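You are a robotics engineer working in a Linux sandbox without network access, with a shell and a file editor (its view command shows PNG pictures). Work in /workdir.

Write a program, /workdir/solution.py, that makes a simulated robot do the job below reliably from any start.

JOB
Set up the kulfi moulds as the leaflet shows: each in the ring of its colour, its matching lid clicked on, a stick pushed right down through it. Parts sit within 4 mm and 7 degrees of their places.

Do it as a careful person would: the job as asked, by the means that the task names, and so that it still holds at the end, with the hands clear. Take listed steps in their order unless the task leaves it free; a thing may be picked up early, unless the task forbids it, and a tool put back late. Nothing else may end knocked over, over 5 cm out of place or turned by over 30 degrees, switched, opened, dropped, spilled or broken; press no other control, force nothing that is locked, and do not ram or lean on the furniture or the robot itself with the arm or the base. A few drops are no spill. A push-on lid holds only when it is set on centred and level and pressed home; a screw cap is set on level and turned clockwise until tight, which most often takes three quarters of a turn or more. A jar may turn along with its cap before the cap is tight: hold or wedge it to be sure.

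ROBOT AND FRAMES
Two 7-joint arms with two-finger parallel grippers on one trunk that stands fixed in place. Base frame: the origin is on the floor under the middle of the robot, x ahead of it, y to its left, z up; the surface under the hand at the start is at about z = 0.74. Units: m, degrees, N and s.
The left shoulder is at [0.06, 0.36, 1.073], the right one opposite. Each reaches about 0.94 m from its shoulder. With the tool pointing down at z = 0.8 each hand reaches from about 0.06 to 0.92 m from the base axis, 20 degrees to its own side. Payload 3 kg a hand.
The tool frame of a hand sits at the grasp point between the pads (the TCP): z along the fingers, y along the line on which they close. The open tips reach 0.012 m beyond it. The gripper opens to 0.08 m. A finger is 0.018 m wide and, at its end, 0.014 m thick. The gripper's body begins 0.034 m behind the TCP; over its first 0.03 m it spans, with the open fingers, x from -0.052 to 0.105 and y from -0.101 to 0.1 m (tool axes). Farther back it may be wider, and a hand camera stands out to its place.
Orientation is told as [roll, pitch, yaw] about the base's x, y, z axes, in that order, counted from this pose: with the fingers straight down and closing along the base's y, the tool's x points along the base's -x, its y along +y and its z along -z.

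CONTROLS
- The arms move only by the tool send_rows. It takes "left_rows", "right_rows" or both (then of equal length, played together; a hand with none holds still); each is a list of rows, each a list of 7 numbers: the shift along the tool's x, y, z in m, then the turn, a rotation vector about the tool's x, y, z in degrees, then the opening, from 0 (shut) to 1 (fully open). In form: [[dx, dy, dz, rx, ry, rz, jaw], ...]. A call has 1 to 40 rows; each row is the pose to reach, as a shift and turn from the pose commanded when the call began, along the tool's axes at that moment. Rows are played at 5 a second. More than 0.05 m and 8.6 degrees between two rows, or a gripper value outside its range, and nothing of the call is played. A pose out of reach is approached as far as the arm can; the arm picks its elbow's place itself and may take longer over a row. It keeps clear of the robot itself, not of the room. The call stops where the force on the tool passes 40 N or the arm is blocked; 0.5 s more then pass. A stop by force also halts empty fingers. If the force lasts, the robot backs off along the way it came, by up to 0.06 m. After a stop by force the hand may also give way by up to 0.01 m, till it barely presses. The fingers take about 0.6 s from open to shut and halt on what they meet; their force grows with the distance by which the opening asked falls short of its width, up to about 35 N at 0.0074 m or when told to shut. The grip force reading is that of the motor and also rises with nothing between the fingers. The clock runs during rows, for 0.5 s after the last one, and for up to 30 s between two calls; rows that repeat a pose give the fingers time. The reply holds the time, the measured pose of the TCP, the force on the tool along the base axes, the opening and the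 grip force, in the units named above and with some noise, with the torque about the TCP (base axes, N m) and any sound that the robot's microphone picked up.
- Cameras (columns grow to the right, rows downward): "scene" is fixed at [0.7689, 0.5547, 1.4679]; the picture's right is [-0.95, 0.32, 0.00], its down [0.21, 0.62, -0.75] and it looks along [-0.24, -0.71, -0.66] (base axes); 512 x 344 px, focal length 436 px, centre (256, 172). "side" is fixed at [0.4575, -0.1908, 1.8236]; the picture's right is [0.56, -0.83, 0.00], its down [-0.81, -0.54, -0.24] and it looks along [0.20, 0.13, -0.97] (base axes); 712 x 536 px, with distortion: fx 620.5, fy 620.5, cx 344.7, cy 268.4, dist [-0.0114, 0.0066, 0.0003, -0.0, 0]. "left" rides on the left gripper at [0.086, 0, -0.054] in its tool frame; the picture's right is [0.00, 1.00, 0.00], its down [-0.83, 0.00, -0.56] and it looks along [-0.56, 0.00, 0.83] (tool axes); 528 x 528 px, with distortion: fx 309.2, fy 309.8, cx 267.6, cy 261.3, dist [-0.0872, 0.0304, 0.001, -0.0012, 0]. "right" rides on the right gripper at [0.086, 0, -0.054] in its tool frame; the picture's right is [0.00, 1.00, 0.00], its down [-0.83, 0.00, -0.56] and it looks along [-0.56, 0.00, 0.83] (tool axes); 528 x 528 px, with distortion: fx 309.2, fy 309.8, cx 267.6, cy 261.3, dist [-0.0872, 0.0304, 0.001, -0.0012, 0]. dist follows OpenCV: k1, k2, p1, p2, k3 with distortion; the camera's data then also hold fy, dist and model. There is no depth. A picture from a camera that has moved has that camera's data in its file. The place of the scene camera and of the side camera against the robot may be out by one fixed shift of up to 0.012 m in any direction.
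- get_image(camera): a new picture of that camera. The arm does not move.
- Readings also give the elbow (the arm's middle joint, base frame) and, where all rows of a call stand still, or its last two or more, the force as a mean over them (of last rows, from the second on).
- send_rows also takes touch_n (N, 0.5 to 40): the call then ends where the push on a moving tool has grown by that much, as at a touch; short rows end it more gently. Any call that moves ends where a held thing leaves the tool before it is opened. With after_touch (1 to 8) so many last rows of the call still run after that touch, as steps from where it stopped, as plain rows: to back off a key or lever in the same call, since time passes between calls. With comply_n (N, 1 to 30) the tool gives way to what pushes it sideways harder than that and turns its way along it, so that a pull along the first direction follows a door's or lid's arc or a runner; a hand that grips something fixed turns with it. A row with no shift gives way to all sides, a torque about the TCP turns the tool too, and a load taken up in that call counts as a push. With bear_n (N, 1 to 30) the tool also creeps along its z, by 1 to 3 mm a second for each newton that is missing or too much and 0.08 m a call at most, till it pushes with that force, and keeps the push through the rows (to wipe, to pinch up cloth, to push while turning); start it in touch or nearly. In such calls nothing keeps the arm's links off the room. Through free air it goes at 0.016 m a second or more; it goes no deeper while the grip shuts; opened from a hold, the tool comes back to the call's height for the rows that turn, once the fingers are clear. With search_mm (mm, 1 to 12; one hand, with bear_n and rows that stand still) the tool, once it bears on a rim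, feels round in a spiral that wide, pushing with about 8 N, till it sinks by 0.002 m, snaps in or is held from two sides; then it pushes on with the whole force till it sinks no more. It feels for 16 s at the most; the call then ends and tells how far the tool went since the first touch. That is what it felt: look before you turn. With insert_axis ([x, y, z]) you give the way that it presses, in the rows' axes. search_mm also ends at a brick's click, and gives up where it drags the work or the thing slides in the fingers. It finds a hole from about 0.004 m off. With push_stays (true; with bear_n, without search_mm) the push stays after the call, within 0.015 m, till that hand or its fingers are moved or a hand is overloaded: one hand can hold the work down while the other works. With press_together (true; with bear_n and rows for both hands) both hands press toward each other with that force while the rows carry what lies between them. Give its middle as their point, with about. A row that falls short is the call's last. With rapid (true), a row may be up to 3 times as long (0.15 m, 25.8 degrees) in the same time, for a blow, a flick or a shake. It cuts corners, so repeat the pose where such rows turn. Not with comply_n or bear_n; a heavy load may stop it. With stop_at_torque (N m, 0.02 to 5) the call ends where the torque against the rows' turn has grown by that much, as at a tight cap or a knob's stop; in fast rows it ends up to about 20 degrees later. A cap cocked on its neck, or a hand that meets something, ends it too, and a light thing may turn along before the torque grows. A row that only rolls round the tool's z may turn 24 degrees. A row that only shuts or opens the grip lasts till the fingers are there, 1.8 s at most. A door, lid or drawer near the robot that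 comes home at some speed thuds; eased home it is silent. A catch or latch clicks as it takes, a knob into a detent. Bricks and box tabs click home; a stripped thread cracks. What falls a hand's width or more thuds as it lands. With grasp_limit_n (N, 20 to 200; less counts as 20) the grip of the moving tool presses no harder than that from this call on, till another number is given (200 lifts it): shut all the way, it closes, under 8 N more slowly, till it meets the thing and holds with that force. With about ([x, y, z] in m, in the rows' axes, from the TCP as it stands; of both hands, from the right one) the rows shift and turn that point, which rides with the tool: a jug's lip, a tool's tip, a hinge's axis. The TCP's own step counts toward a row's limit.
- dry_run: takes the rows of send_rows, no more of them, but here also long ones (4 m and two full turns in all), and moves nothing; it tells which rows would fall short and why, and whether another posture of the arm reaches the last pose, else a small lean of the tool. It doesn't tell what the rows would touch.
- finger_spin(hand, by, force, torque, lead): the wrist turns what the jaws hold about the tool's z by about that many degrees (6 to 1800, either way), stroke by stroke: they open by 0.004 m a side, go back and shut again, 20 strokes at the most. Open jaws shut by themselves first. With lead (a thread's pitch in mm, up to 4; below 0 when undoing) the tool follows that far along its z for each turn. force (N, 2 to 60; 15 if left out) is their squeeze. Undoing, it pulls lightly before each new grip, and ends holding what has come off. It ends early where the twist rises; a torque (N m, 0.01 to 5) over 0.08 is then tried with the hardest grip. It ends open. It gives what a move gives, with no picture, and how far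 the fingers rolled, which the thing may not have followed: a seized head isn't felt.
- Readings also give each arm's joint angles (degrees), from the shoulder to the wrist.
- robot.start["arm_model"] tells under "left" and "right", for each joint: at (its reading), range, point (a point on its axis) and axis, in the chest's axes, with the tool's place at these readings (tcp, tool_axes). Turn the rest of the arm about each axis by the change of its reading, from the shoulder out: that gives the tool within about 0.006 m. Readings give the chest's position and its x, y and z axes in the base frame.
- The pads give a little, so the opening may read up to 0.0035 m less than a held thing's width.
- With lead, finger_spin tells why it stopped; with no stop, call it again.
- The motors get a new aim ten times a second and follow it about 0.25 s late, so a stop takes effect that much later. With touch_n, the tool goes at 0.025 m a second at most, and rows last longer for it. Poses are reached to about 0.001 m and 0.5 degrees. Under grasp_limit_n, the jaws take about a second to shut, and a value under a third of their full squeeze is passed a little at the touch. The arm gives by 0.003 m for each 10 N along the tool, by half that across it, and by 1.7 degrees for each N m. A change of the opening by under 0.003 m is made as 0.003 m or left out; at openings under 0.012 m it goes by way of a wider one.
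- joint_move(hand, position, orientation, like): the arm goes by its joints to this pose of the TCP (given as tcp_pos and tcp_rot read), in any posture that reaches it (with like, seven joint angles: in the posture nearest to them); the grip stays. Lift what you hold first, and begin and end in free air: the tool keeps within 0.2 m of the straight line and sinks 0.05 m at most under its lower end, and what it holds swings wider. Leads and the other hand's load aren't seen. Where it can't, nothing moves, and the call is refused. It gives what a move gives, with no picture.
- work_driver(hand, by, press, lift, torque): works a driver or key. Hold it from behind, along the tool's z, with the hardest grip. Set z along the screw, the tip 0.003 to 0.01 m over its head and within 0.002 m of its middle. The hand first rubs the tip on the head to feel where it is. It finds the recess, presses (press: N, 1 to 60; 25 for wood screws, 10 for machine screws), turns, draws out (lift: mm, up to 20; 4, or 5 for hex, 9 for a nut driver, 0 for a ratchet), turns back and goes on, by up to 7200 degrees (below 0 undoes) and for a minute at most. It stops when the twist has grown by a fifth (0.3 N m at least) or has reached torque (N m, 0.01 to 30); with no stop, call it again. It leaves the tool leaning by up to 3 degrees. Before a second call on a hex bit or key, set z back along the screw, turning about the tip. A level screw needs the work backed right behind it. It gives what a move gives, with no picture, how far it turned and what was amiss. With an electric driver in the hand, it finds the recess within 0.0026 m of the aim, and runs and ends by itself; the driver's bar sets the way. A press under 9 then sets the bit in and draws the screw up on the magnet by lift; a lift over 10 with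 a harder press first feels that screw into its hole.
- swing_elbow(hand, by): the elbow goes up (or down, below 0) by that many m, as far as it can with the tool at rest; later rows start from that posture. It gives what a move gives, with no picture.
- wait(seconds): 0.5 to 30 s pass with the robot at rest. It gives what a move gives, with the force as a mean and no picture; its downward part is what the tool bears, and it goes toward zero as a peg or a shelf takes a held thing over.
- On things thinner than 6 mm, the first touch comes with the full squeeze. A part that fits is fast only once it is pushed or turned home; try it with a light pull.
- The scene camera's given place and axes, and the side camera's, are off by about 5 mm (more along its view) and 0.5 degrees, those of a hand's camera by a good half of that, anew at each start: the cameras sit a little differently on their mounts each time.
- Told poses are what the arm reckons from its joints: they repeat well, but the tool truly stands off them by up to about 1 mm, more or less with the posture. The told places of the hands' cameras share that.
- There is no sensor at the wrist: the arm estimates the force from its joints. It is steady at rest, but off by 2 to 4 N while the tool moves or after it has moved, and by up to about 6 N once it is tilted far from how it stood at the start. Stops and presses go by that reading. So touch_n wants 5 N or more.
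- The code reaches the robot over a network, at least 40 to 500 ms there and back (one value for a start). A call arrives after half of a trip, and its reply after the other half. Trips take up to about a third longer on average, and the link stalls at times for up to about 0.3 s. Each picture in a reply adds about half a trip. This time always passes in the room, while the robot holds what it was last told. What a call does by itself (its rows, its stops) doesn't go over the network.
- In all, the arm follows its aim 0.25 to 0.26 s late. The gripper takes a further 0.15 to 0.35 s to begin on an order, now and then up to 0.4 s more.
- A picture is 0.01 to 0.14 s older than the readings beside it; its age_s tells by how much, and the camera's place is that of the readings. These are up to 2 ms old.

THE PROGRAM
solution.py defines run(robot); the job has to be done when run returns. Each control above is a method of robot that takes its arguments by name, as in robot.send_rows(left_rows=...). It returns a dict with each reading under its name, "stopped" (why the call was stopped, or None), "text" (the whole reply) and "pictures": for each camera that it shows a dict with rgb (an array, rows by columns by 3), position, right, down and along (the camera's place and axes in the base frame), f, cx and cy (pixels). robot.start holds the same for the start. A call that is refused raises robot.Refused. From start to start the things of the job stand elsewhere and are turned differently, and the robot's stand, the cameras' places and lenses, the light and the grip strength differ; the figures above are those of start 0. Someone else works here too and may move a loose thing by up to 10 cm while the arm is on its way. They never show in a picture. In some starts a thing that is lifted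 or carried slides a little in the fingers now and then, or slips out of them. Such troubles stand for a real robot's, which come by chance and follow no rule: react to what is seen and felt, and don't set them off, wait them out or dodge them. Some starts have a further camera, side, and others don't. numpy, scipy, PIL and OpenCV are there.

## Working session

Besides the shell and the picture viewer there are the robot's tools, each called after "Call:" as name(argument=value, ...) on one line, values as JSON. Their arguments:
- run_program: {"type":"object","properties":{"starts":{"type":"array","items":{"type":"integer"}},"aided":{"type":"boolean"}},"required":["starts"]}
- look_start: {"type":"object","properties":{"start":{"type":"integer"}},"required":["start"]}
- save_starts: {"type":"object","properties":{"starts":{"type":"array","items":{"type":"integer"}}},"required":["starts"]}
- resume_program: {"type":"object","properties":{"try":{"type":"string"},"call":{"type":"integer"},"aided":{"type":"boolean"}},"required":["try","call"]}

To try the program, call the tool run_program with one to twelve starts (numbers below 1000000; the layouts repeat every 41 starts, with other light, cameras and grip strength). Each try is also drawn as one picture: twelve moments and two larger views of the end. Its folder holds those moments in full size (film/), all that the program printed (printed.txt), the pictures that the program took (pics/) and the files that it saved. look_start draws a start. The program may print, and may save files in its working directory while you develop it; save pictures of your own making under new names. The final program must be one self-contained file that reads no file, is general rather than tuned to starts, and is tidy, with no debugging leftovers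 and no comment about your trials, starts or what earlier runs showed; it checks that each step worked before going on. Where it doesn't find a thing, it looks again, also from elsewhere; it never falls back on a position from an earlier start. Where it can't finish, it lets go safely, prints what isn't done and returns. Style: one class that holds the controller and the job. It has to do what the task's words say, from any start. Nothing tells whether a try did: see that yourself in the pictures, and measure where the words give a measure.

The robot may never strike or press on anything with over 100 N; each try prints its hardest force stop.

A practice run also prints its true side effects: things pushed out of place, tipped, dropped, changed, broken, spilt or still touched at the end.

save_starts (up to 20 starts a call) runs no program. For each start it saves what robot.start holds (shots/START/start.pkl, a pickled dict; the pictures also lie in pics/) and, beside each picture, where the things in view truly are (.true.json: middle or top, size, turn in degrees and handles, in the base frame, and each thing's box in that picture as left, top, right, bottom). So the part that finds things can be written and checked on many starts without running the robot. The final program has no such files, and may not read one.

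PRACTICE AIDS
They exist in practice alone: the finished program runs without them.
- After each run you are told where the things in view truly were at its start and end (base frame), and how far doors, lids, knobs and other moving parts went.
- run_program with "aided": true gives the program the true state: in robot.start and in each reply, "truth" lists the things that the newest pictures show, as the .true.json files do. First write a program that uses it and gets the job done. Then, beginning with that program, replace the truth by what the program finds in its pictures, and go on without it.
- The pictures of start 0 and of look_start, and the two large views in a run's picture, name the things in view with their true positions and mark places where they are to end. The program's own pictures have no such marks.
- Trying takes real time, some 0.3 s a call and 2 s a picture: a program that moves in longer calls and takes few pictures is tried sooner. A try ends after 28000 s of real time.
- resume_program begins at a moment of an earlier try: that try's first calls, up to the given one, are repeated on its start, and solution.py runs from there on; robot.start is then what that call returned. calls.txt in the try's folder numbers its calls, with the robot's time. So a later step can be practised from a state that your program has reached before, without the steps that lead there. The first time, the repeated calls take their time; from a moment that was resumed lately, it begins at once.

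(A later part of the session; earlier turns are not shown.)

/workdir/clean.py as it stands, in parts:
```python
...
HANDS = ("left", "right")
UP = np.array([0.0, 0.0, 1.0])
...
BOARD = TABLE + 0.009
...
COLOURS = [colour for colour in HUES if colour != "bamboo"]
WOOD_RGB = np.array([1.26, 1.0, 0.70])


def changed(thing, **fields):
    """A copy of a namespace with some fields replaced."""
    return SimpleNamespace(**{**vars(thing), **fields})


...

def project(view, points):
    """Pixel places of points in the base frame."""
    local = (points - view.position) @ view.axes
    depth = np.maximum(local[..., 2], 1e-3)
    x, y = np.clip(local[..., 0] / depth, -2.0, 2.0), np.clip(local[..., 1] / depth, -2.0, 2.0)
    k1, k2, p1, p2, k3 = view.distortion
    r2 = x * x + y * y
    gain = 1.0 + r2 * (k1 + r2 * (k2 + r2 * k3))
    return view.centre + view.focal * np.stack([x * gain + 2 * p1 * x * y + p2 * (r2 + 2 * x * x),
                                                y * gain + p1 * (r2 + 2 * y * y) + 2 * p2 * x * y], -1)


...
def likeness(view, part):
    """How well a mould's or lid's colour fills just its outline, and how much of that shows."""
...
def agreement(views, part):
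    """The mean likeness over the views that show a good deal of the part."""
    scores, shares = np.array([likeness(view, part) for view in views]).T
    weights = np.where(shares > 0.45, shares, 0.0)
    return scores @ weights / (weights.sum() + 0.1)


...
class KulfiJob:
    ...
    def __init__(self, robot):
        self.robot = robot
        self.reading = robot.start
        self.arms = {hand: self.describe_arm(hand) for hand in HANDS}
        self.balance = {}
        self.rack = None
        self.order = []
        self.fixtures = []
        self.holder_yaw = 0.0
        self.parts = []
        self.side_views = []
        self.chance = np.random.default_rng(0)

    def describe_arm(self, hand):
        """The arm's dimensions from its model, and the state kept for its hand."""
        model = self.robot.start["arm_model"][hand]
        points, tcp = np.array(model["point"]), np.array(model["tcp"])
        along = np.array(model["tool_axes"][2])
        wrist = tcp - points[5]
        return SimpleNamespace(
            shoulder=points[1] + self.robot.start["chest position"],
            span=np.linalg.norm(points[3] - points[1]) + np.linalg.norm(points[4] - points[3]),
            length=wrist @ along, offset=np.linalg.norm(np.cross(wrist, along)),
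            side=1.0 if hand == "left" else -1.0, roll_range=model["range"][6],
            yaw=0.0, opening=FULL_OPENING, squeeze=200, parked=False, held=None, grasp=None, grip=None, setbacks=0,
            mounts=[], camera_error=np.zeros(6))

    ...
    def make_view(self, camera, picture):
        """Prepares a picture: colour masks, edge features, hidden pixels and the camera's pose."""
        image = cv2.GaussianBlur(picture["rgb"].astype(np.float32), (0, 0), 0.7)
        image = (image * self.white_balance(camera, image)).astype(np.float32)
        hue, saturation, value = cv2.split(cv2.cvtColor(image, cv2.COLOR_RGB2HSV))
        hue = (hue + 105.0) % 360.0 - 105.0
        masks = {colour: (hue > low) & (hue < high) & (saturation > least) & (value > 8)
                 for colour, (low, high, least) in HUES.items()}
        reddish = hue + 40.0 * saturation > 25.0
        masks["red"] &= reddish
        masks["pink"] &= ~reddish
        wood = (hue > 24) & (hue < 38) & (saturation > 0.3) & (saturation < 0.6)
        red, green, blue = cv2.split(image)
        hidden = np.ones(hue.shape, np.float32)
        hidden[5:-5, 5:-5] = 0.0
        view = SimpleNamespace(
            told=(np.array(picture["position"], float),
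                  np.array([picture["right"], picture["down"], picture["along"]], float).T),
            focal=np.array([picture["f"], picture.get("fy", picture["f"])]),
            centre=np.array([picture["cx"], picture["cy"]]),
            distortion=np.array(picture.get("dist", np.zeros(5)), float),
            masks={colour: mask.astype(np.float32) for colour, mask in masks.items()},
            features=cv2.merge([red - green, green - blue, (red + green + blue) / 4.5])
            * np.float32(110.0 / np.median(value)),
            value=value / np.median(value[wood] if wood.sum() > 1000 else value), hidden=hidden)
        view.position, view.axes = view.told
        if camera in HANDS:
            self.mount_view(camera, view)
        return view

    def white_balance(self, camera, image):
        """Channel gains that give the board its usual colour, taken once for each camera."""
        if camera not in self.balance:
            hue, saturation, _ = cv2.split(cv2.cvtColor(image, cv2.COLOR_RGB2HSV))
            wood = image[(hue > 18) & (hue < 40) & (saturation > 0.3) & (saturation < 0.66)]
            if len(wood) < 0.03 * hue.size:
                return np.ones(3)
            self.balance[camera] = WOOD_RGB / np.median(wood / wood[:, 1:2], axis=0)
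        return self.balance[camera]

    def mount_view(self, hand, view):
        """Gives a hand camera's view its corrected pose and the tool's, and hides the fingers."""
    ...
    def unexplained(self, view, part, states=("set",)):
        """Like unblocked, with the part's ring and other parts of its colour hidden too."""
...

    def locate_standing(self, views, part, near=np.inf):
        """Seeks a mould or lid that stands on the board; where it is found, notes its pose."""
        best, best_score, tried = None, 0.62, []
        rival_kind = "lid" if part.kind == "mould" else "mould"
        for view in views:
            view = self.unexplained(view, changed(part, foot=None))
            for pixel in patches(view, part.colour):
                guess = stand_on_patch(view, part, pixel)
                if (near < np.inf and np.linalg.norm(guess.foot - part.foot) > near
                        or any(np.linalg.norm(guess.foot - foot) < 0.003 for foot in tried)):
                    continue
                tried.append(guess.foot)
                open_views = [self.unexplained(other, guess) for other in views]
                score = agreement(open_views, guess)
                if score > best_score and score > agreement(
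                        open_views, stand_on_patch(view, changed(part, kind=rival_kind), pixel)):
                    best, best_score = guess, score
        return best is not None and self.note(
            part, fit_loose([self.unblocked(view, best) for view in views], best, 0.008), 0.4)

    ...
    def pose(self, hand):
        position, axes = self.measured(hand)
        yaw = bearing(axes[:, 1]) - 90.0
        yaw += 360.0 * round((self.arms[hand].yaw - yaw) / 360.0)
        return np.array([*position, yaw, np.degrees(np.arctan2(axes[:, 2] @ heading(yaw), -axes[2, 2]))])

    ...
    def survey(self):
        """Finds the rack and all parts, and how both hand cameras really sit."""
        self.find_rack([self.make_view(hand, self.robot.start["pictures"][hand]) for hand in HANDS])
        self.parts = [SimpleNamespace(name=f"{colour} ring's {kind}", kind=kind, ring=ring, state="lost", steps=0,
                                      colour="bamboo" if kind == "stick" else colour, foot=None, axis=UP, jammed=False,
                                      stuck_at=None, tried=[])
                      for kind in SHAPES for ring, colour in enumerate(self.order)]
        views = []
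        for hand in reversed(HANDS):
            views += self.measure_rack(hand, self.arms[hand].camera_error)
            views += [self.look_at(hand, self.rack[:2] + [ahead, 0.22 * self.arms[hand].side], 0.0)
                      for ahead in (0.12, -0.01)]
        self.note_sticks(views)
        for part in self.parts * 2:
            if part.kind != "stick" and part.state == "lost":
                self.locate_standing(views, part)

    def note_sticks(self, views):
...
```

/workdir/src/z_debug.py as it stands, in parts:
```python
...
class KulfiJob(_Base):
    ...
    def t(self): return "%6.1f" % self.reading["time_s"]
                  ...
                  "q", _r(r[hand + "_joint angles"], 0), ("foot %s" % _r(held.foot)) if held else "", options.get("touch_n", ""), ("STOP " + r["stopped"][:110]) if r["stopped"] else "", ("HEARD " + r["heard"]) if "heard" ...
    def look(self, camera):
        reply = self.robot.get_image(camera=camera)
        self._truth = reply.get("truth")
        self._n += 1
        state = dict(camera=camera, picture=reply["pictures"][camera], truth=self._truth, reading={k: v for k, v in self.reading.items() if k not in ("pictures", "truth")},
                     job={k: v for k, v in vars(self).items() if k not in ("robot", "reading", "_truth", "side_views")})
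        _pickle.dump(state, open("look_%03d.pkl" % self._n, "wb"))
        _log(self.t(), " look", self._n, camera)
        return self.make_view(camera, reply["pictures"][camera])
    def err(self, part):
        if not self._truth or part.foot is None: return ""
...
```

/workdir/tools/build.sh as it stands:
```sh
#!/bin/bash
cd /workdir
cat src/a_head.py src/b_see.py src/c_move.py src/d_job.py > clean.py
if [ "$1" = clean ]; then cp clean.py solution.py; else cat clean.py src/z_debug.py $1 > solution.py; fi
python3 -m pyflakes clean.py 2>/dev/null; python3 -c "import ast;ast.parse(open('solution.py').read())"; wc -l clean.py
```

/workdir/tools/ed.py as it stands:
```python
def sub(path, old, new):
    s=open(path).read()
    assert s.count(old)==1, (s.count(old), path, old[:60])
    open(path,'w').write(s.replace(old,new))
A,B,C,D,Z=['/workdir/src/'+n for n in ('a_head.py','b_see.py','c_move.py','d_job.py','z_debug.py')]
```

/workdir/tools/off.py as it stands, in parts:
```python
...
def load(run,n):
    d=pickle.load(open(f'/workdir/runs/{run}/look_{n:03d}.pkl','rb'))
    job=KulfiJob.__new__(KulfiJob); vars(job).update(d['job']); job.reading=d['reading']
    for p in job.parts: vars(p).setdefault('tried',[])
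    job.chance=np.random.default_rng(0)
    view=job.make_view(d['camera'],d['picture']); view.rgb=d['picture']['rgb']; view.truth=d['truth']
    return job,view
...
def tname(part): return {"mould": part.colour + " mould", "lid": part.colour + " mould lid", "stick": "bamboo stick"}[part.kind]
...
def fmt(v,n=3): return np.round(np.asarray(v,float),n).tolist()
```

Call:
save_starts(starts=[1020,1021,1022,1023,1025,1026,1027,1028,1029,1030,1031,1032,1033,1034,1035,1036,1037,1038,1039,47])

```text
shots/1020: start.pkl, pics/000_scene.true.json, pics/000_right.true.json, pics/000_left.true.json, pics/000_side.true.json
shots/1021: start.pkl, pics/000_scene.true.json, pics/000_right.true.json, pics/000_left.true.json, pics/000_side.true.json
shots/1022: start.pkl, pics/000_scene.true.json, pics/000_right.true.json, pics/000_left.true.json, pics/000_side.true.json
shots/1023: start.pkl, pics/000_scene.true.json, pics/000_right.true.json, pics/000_left.true.json, pics/000_side.true.json
shots/1025: start.pkl, pics/000_scene.true.json, pics/000_right.true.json, pics/000_left.true.json, pics/000_side.true.json
shots/1026: start.pkl, pics/000_scene.true.json, pics/000_right.true.json, pics/000_left.true.json, pics/000_side.true.json
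shots/1027: start.pkl, pics/000_scene.true.json, pics/000_right.true.json, pics/000_left.true.json, pics/000_side.true.json
shots/1028: start.pkl, pics/000_scene.true.json, pics/000_right.true.json, pics/000_left.true.json, pics/000_side.true.json
shots/1029: start.pkl, pics/000_scene.true.json, pics/000_right.true.json, pics/000_left.true.json, pics/000_side.true.json
shots/1030: start.pkl, pics/000_scene.true.json, pics/000_right.true.json, pics/000_left.true.json, pics/000_side.true.json
shots/1031: start.pkl, pics/000_scene.true.json, pics/000_right.true.json, pics/000_left.true.json, pics/000_side.true.json
shots/1032: start.pkl, pics/000_scene.true.json, pics/000_right.true.json, pics/000_left.true.json, pics/000_side.true.json
shots/1033: start.pkl, pics/000_scene.true.json, pics/000_right.true.json, pics/000_left.true.json, pics/000_side.true.json
shots/1034: start.pkl, pics/000_scene.true.json, pics/000_right.true.json, pics/000_left.true.json, pics/000_side.true.json
shots/1035: start.pkl, pics/000_scene.true.json, pics/000_right.true.json, pics/000_left.true.json, pics/000_side.true.json
shots/1036: start.pkl, pics/000_scene.true.json, pics/000_right.true.json, pics/000_left.true.json, pics/000_side.true.json
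shots/1037: start.pkl, pics/000_scene.true.json, pics/000_right.true.json, pics/000_left.true.json, pics/000_side.true.json
shots/1038: start.pkl, pics/000_scene.true.json, pics/000_right.true.json, pics/000_left.true.json, pics/000_side.true.json
shots/1039: start.pkl, pics/000_scene.true.json, pics/000_right.true.json, pics/000_left.true.json, pics/000_side.true.json
shots/47: start.pkl, pics/000_scene.true.json, pics/000_right.true.json, pics/000_left.true.json, pics/000_side.true.json
```

```bash
cd /workdir; ls shots | wc -l; ls shots/1000 shots/1000/pics; python3 -c "print([n for n in range(1000,1300) if n%41==40])"
```

```text
80
shots/1000:
pics
start.pkl

shots/1000/pics:
000_left.json
000_left.png
000_left.true.json
000_right.json
000_right.png
000_right.true.json
000_scene.json
000_scene.png
000_scene.true.json
000_side.json
000_side.png
000_side.true.json
[1024, 1065, 1106, 1147, 1188, 1229, 1270]
```

```bash
cd /workdir && cat > tools/t_cast.py <<'EOF'
exec(open('/workdir/tools/off.py').read())
rows=[]; ims=[]
for d in sorted(glob.glob('/workdir/shots/*'),key=lambda s:int(s.split('/')[-1])):
    st=pickle.load(open(d+'/start.pkl','rb'))
    job=KulfiJob(SimpleNamespace(start=st))
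    for hand in HANDS:
        pic=st['pictures'][hand]; v=job.make_view(hand,pic); im=cv2.GaussianBlur(pic['rgb'].astype(np.float32),(0,0),0.7)
        tr=json.load(open(d+f'/pics/000_{hand}.true.json'))
        body=np.median(im[-12:-2,100:-100].reshape(-1,3),axis=0)
        f=np.zeros(v.hidden.shape,bool); f[400:480]=True; f&=v.hidden>0; f[:,:10]=f[:,-10:]=False
        px=im[f]; px=px[px[:,1]>np.percentile(px[:,1],50)]; fing=np.median(px/px[:,1:2],axis=0)
        b=job.balance.get(hand)
        rows.append((d.split('/')[-1],hand,body/body[1],fing,b,np.median(im)))
        if int(d.split('/')[-1])>=47: ims.append(cv2.resize(cv2.cvtColor(pic['rgb'],cv2.COLOR_RGB2BGR),(132,132),interpolation=cv2.INTER_AREA))
print('no balance:',[(r[0],r[1]) for r in rows if r[4] is None])
ok=[r for r in rows if r[4] is not None]
B=np.array([r[4] for r in ok]); F=np.array([r[3] for r in ok]); Bo=np.array([r[2] for r in ok])
print('gain range',B.min(0),B.max(0)); print('finger*gain',(F*B).mean(0),(F*B).std(0),(F*B).min(0),(F*B).max(0)); print('body*gain',(Bo*B).mean(0),(Bo*B).std(0))
print('finger range',np.array([r[3] for r in rows]).min(0),np.array([r[3] for r in rows]).max(0), 'bright',min(r[5] for r in rows),max(r[5] for r in rows))
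for r in rows:
    if r[4] is None or np.abs(r[3]*r[4]-(F*B).mean(0)).max()>0.09: print(r[0],r[1],fmt(r[2],2),fmt(r[3],2),None if r[4] is None else fmt(r[4],2))
cv2.imwrite('/workdir/view/t.png',np.vstack([np.hstack(ims[i:i+10]) for i in range(0,80,10)]))
EOF
python3 tools/t_cast.py
```

```text
no balance: [('47', 'right'), ('1005', 'left')]
gain range [0.93392536 1.         0.92017387] [1.09856861 1.         1.08633708]
finger*gain [1.00936777 1.         1.00092417] [0.02035206 0.         0.02930086] [0.9542534  1.         0.93692401] [1.05532602 1.         1.06921863]
body*gain [1.03844075 1.         0.97297406] [0.01865815 0.         0.02991286]
finger range [0.85238194 1.         0.90247923] [1.1209764 1.        1.1386862] bright 77.20103 160.1897
47 right [0.89, 1.0, 1.09] [0.85, 1.0, 1.14] None
1005 left [0.97, 1.0, 1.06] [0.95, 1.0, 1.07] None
```

View /workdir/view/t.png

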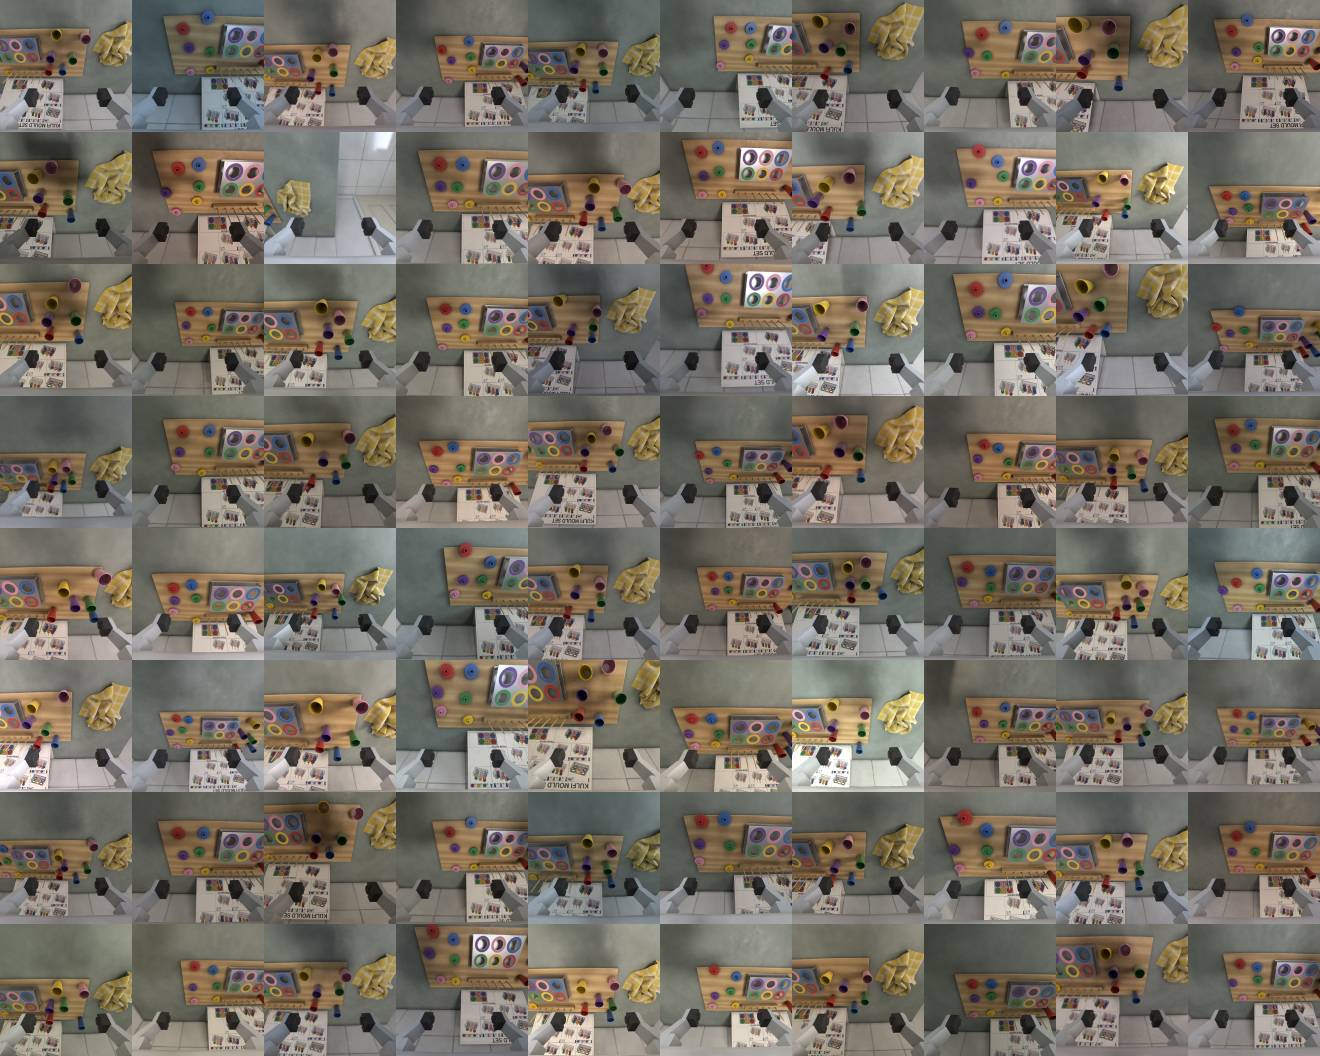

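```bash
cd /workdir && cat > /tmp/e4.py <<'EOF'
exec(open('tools/ed.py').read())
sub(B, '''        self.balance = {}
''', '')
sub(B, '''            mounts=[], camera_error=np.zeros(6))''', '''            mounts=[], gains=[], camera_error=np.zeros(6))''')
sub(B, '''    def look(self, camera):
        return self.make_view(camera, self.robot.get_image(camera=camera)["pictures"][camera])

    def make_view(self, camera, picture):
        """Prepares a picture: colour masks, edge features, hidden pixels and the camera's pose."""
        image = cv2.GaussianBlur(picture["rgb"].astype(np.float32), (0, 0), 0.7)
        image = (image * self.white_balance(camera, image)).astype(np.float32)
        hue, saturation, value = cv2.split(cv2.cvtColor(image, cv2.COLOR_RGB2HSV))
        hue = (hue + 105.0) % 360.0 - 105.0
''', '''    def look(self, hand):
        return self.make_view(hand, self.robot.get_image(camera=hand)["pictures"][hand])

    def make_view(self, hand, picture):
        """Prepares a hand camera's picture: colour masks, edge features, hidden pixels and poses."""
        image = self.balanced(hand, cv2.GaussianBlur(picture["rgb"].astype(np.float32), (0, 0), 0.7))
        hue, saturation, value = hue_planes(image)
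''')
sub(B, '''        wood = (hue > 24) & (hue < 38) & (saturation > 0.3) & (saturation < 0.6)
        red, green, blue = cv2.split(image)
''', '''        wood = wooden(image)
        red, green, blue = cv2.split(image)
''')
sub(B, '''        if camera in HANDS:
            self.mount_view(camera, view)
        return view

    def white_balance(self, camera, image):
        """Channel gains that give the board its usual colour, taken once for each camera."""
        if camera not in self.balance:
            hue, saturation, _ = cv2.split(cv2.cvtColor(image, cv2.COLOR_RGB2HSV))
            wood = image[(hue > 18) & (hue < 40) & (saturation > 0.3) & (saturation < 0.66)]
            if len(wood) < 0.03 * hue.size:
                return np.ones(3)
            self.balance[camera] = WOOD_RGB / np.median(wood / wood[:, 1:2], axis=0)
        return self.balance[camera]
''', '''        self.mount_view(hand, view)
        return view

    def balanced(self, hand, image):
        """A picture without its camera's colour cast, which the gripper's body tells roughly and the board well."""
        gains = self.arms[hand].gains
        gain = np.median(gains, axis=0) if gains else gain_for(image[-12:-2, 100:-100], BODY_RGB)
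        for _ in range(3):
            wood = wooden(image * gain)
            if wood.mean() < 0.08:
                break
            gain = gain_for(image[wood], WOOD_RGB)
        else:
            gains.append(gain)
        return image * (np.median(gains, axis=0) if gains else gain)
''')
sub(A, '''WOOD_RGB = np.array([1.26, 1.0, 0.70])
''', '''WOOD_RGB, BODY_RGB = np.float32([[1.26, 1.0, 0.70], [1.04, 1.0, 0.97]])
''')
sub(A, '''def project(view, points):''', '''def hue_planes(image):
    """Hue, saturation and value, with the hue's wrap between blue and purple."""
    hue, saturation, value = cv2.split(cv2.cvtColor(image, cv2.COLOR_RGB2HSV))
    return (hue + 105.0) % 360.0 - 105.0, saturation, value


def wooden(image):
    """A mask of the pixels that have the board's colour."""
    hue, saturation, _ = hue_planes(image)
    return (hue > 23) & (hue < 39) & (saturation > 0.3) & (saturation < 0.62)


def gain_for(pixels, colour):
    """The channel gains that give some pixels a colour."""
    pixels = pixels.reshape(-1, 3) + 0.5
    return colour / np.median(pixels / pixels[:, 1:2], axis=0)


def project(view, points):''')
sub('tools/off.py', "    job.chance=", "    for h,a in job.arms.items(): vars(a).setdefault('gains',[np.float32(job.balance[h])]*3 if h in job.balance else []) if 'balance' in vars(job) else None\n    job.chance=")
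EOF
python3 /tmp/e4.py && tools/build.sh && cat > tools/t_cast2.py <<'EOF'
exec(open('/workdir/tools/off.py').read())
for run in ('019_start47','019_start55','019_start46','019_start50','019_start57'):
    fs=sorted(glob.glob(f'/workdir/runs/{run}/look_*.pkl')); job,_=load(run,1); old=job.balance
    for a in job.arms.values(): a.gains=[]
    for f in fs:
        d=pickle.load(open(f,'rb')); im=job.balanced(d['camera'],cv2.GaussianBlur(d['picture']['rgb'].astype(np.float32),(0,0),0.7)); assert im.dtype==np.float32
    for h,a in job.arms.items(): g=np.array(a.gains); print(run,h,len(g),len(fs),'old',fmt(old.get(h,0)),'first',fmt(g[0]),'med5',fmt(np.median(g[:5],axis=0)),'med',fmt(np.median(g,axis=0)),'sd',fmt(g.std(0)))
EOF
python3 tools/t_cast2.py
```

```text
1896 clean.py
019_start47 left 8 13 old [1.023, 1.0, 0.964] first [1.021, 1.0, 0.964] med5 [1.021, 1.0, 0.962] med [1.019, 1.0, 0.963] sd [0.005, 0.0, 0.01]
019_start47 right 5 13 old 0.0 first [1.176, 1.0, 0.872] med5 [1.176, 1.0, 0.867] med [1.176, 1.0, 0.867] sd [0.001, 0.0, 0.005]
019_start55 left 8 13 old [0.928, 1.0, 1.082] first [0.922, 1.0, 1.07] med5 [0.915, 1.0, 1.074] med [0.917, 1.0, 1.074] sd [0.004, 0.0, 0.009]
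019_start55 right 5 13 old [0.955, 1.0, 1.019] first [0.949, 1.0, 1.034] med5 [0.95, 1.0, 1.016] med [0.95, 1.0, 1.016] sd [0.006, 0.0, 0.016]
019_start46 left 50 109 old [0.998, 1.0, 0.997] first [1.008, 1.0, 0.984] med5 [1.008, 1.0, 0.984] med [1.009, 1.0, 0.983] sd [0.011, 0.0, 0.014]
019_start46 right 59 109 old [0.966, 1.0, 1.017] first [0.961, 1.0, 1.02] med5 [0.968, 1.0, 0.996] med [0.971, 1.0, 1.015] sd [0.011, 0.0, 0.016]
019_start50 left 44 111 old [0.977, 1.0, 1.076] first [0.976, 1.0, 1.074] med5 [0.976, 1.0, 1.074] med [0.982, 1.0, 1.06] sd [0.008, 0.0, 0.013]
019_start50 right 67 111 old [0.983, 1.0, 1.062] first [0.981, 1.0, 1.067] med5 [0.982, 1.0, 1.052] med [0.989, 1.0, 1.059] sd [0.007, 0.0, 0.013]
019_start57 left 67 127 old [1.003, 1.0, 0.995] first [1.003, 1.0, 0.991] med5 [1.003, 1.0, 0.991] med [1.009, 1.0, 0.986] sd [0.007, 0.0, 0.013]
019_start57 right 57 127 old [1.035, 1.0, 0.991] first [1.038, 1.0, 0.986] med5 [1.042, 1.0, 0.974] med [1.047, 1.0, 0.982] sd [0.006, 0.0, 0.009]
```

```bash
cd /workdir && cat > tools/t_survey.py <<'EOF'
exec(open('/workdir/tools/off.py').read())
runs=[r.split('/')[-1] for p in sys.argv[1:] for r in sorted(glob.glob('/workdir/runs/'+p)) if os.path.exists(r+'/look_011.pkl')]
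for run in runs:
    job,_=load(run,11)
    for a in job.arms.values(): a.gains=[]; a.held=None
    views=[]
    for n in range(1,11):
        d=pickle.load(open(f'/workdir/runs/{run}/look_{n:03d}.pkl','rb')); job.reading=d['reading']
        v=job.make_view(d['camera'],d['picture']); v.truth=d['truth']; views.append(v)
    for p in job.parts:
        if p.kind!='stick': p.state,p.foot,p.axis='lost',None,UP
    for p in job.parts*2:
        if p.kind!='stick' and p.state=='lost': job.locate_standing(views,p)
    out=[]
    for p in job.parts:
        if p.kind=='stick': continue
        if p.state=='lost':
            t=[t for v in views for t in v.truth if t['name']==tname(p)]
            if not t: out.append('%s-%s LOST'%(p.colour,p.kind)); continue
            p=changed(p,foot=np.array([*t[0]['centre'][:2],BOARD]))
        ov=[job.unexplained(v,p) for v in views]; s=agreement(ov,p)
        if s<0.74 or p.state=='lost': out.append('%s-%s %s %.2f %s'%(p.colour,p.kind,p.state,s,[(k+1,round(float(a),2),round(float(b),2)) for k,(a,b) in enumerate(likeness(v,p) for v in ov) if b>0.45]))
    print(run,*out,sep='\n    ' if out else '',flush=True)
EOF
python3 tools/t_survey.py '019_*' '016_*' '011_*' 2>&1 | cut -c1-200
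```

```text
019_start46
019_start47
    yellow-mould loose 0.74 [(2, 0.8, 1.0), (3, 0.79, 1.0), (10, 0.69, 1.0)]
019_start48
    yellow-mould loose 0.68 [(2, 0.8, 1.0), (3, 0.78, 1.0), (10, 0.54, 1.0)]
019_start49
019_start50
019_start51
    yellow-mould loose 0.65 [(2, 0.85, 0.97), (3, 0.78, 1.0), (10, 0.39, 1.0)]
019_start52
019_start53
019_start54
019_start55
    pink-mould lost 0.56 [(10, 0.62, 1.0)]
019_start56
019_start57
    yellow-mould loose 0.69 [(2, 0.88, 0.96), (3, 0.82, 0.69), (10, 0.49, 1.0)]
016_start22
    yellow-mould loose 0.65 [(2, 0.84, 1.0), (3, 0.89, 0.57), (10, 0.39, 1.0)]
    pink-mould loose 0.70 [(2, 0.47, 0.8), (10, 0.95, 1.0)]
016_start24
    yellow-mould loose 0.73 [(2, 0.86, 0.94), (3, 0.8, 1.0), (9, 0.92, 0.92), (10, 0.43, 1.0)]
016_start34
016_start36
016_start38
    yellow-mould loose 0.72 [(2, 0.83, 0.99), (3, 0.81, 0.58), (6, 0.88, 0.65), (10, 0.53, 1.0)]
016_start41
016_start42
    yellow-mould loose 0.68 [(2, 0.76, 1.0), (3, 0.76, 1.0), (10, 0.6, 1.0)]
016_start43
    yellow-mould loose 0.72 [(2, 0.89, 1.0), (3, 0.67, 1.0), (9, 0.96, 0.73), (10, 0.49, 1.0)]
016_start44
016_start45
011_start10
    yellow-mould loose 0.68 [(2, 0.85, 1.0), (3, 0.82, 1.0), (10, 0.43, 1.0)]
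011_start11
    yellow-mould loose 0.71 [(2, 0.86, 1.0), (3, 0.82, 1.0), (10, 0.52, 1.0)]
011_start12
011_start13
011_start14
    pink-mould lost 0.68 [(2, 0.78, 0.76), (10, 0.67, 1.0)]
011_start15
011_start16
    yellow-mould loose 0.62 [(2, 0.8, 0.94), (3, 0.76, 0.75), (10, 0.4, 1.0)]
011_start17
011_start18
    yellow-mould loose 0.65 [(2, 0.78, 1.0), (3, 0.75, 1.0), (10, 0.47, 1.0)]
011_start19
    yellow-mould loose 0.67 [(2, 0.79, 1.0), (3, 0.82, 1.0), (10, 0.45, 1.0)]
    pink-mould loose 0.72 [(2, 0.76, 1.0), (3, 0.81, 0.79), (10, 0.67, 1.0)]
    green-lid loose 0.71 [(1, 0.49, 0.96), (2, 0.66, 1.0), (4, 0.88, 1.0), (5, 0.89, 1.0), (6, 0.91, 1.0), (7, 0.58, 0.89), (8, 0.62, 0.85)]
011_start20
011_start21
```

```bash
cd /workdir && cat > /tmp/e5.py <<'EOF'
exec(open('tools/ed.py').read())
sub(B, '''    def locate_standing(self, views, part, near=np.inf):
        """Seeks a mould or lid that stands on the board; where it is found, notes its pose."""
        best, best_score, tried = None, 0.62, []
''', '''    def locate_standing(self, views, part, near=np.inf, least=0.62):
        """Seeks a mould or lid that stands on the board; where it is found, notes its pose."""
        best, best_score, tried = None, least, []
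''')
sub(D, '''        for part in self.parts * 2:
            if part.kind != "stick" and part.state == "lost":
                self.locate_standing(views, part)
''', '''        for least, part in itertools.product((0.62, 0.62, 0.5), self.parts):
            if part.kind != "stick" and part.state == "lost":
                self.locate_standing(views, part, least=least)
''')
EOF
python3 /tmp/e5.py && tools/build.sh && sed -i 's/^    for p in job.parts\*2:/    for least,p in itertools.product((0.62,0.62,0.5),job.parts):/; s/job.locate_standing(views,p)$/job.locate_standing(views,p,least=least)/' tools/t_survey.py && python3 tools/t_survey.py 019_start55 011_start14 | cut -c1-150; grep -H "SETBACK\|CHANGED\|SEARCHED" runs/019_*/log.txt | cut -c1-190
```

```text
1896 clean.py
019_start55
    pink-mould loose 0.63 [(10, 0.69, 1.0)]
011_start14
    pink-mould loose 0.68 [(2, 0.77, 0.76), (10, 0.68, 1.0)]
runs/019_start47/log.txt:SEARCHED red ring's lid lost None lean 0 az 0  16s
runs/019_start49/log.txt:  CHANGED loose [0.8466, 0.049, 0.749] -> red ring's mould lost [0.8466, 0.049, 0.7865] lean 0 az 0 err [0.6, 0.0, 0.5] true tilt 0
runs/019_start49/log.txt:SEARCHED red ring's mould loose [0.8446, 0.0515, 0.7873] lean 4 az -47 err [-1.4, 2.5, 1.3] true tilt 0 11s
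runs/019_start50/log.txt:  CHANGED loose [0.6568, -0.2491, 0.749] -> green ring's lid loose [0.7281, -0.2914, 0.7617] lean 0 az 0 err [1.1, -0.4, 0.7] true tilt 0
runs/019_start52/log.txt:  CHANGED loose [0.5544, 0.1655, 0.749] -> yellow ring's mould lost [0.5544, 0.1655, 0.7865] lean 0 az 0 err [-27.6, -52.5, -0.5] true tilt 3
runs/019_start52/log.txt:SEARCHED yellow ring's mould loose [0.5808, 0.2126, 0.7863] lean 6 az 64 err [-0.2, -3.4, 0.3] true tilt 0 9s
runs/019_start52/log.txt:  CHANGED loose [0.5791, 0.2091, 0.749] -> yellow ring's mould loose [0.5829, 0.2164, 0.7865] lean 0 az 0 err [1.9, 0.4, 0.5] true tilt 0
runs/019_start53/log.txt:  CHANGED loose [0.6393, 0.129, 0.749] -> yellow ring's mould loose [0.6101, 0.1595, 0.7865] lean 0 az 0 err [0.1, 0.5, 0.5] true tilt 0
runs/019_start54/log.txt:  CHANGED loose [0.8227, -0.2026, 0.749] -> yellow ring's lid loose [0.7653, -0.161, 0.7617] lean 0 az 0 err [0.3, 1.0, 0.7] true tilt 0
runs/019_start55/log.txt:SEARCHED pink ring's mould lost None lean 0 az 0  14s
runs/019_start57/log.txt:  92.8 SETBACK the yellow ring's mould slipped out of the fingers
runs/019_start57/log.txt:SEARCHED yellow ring's mould loose [0.4765, 0.0714, 0.7593] lean 84 az -150 err [-1.5, -0.6, 1.3] true tilt 84 49s
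```

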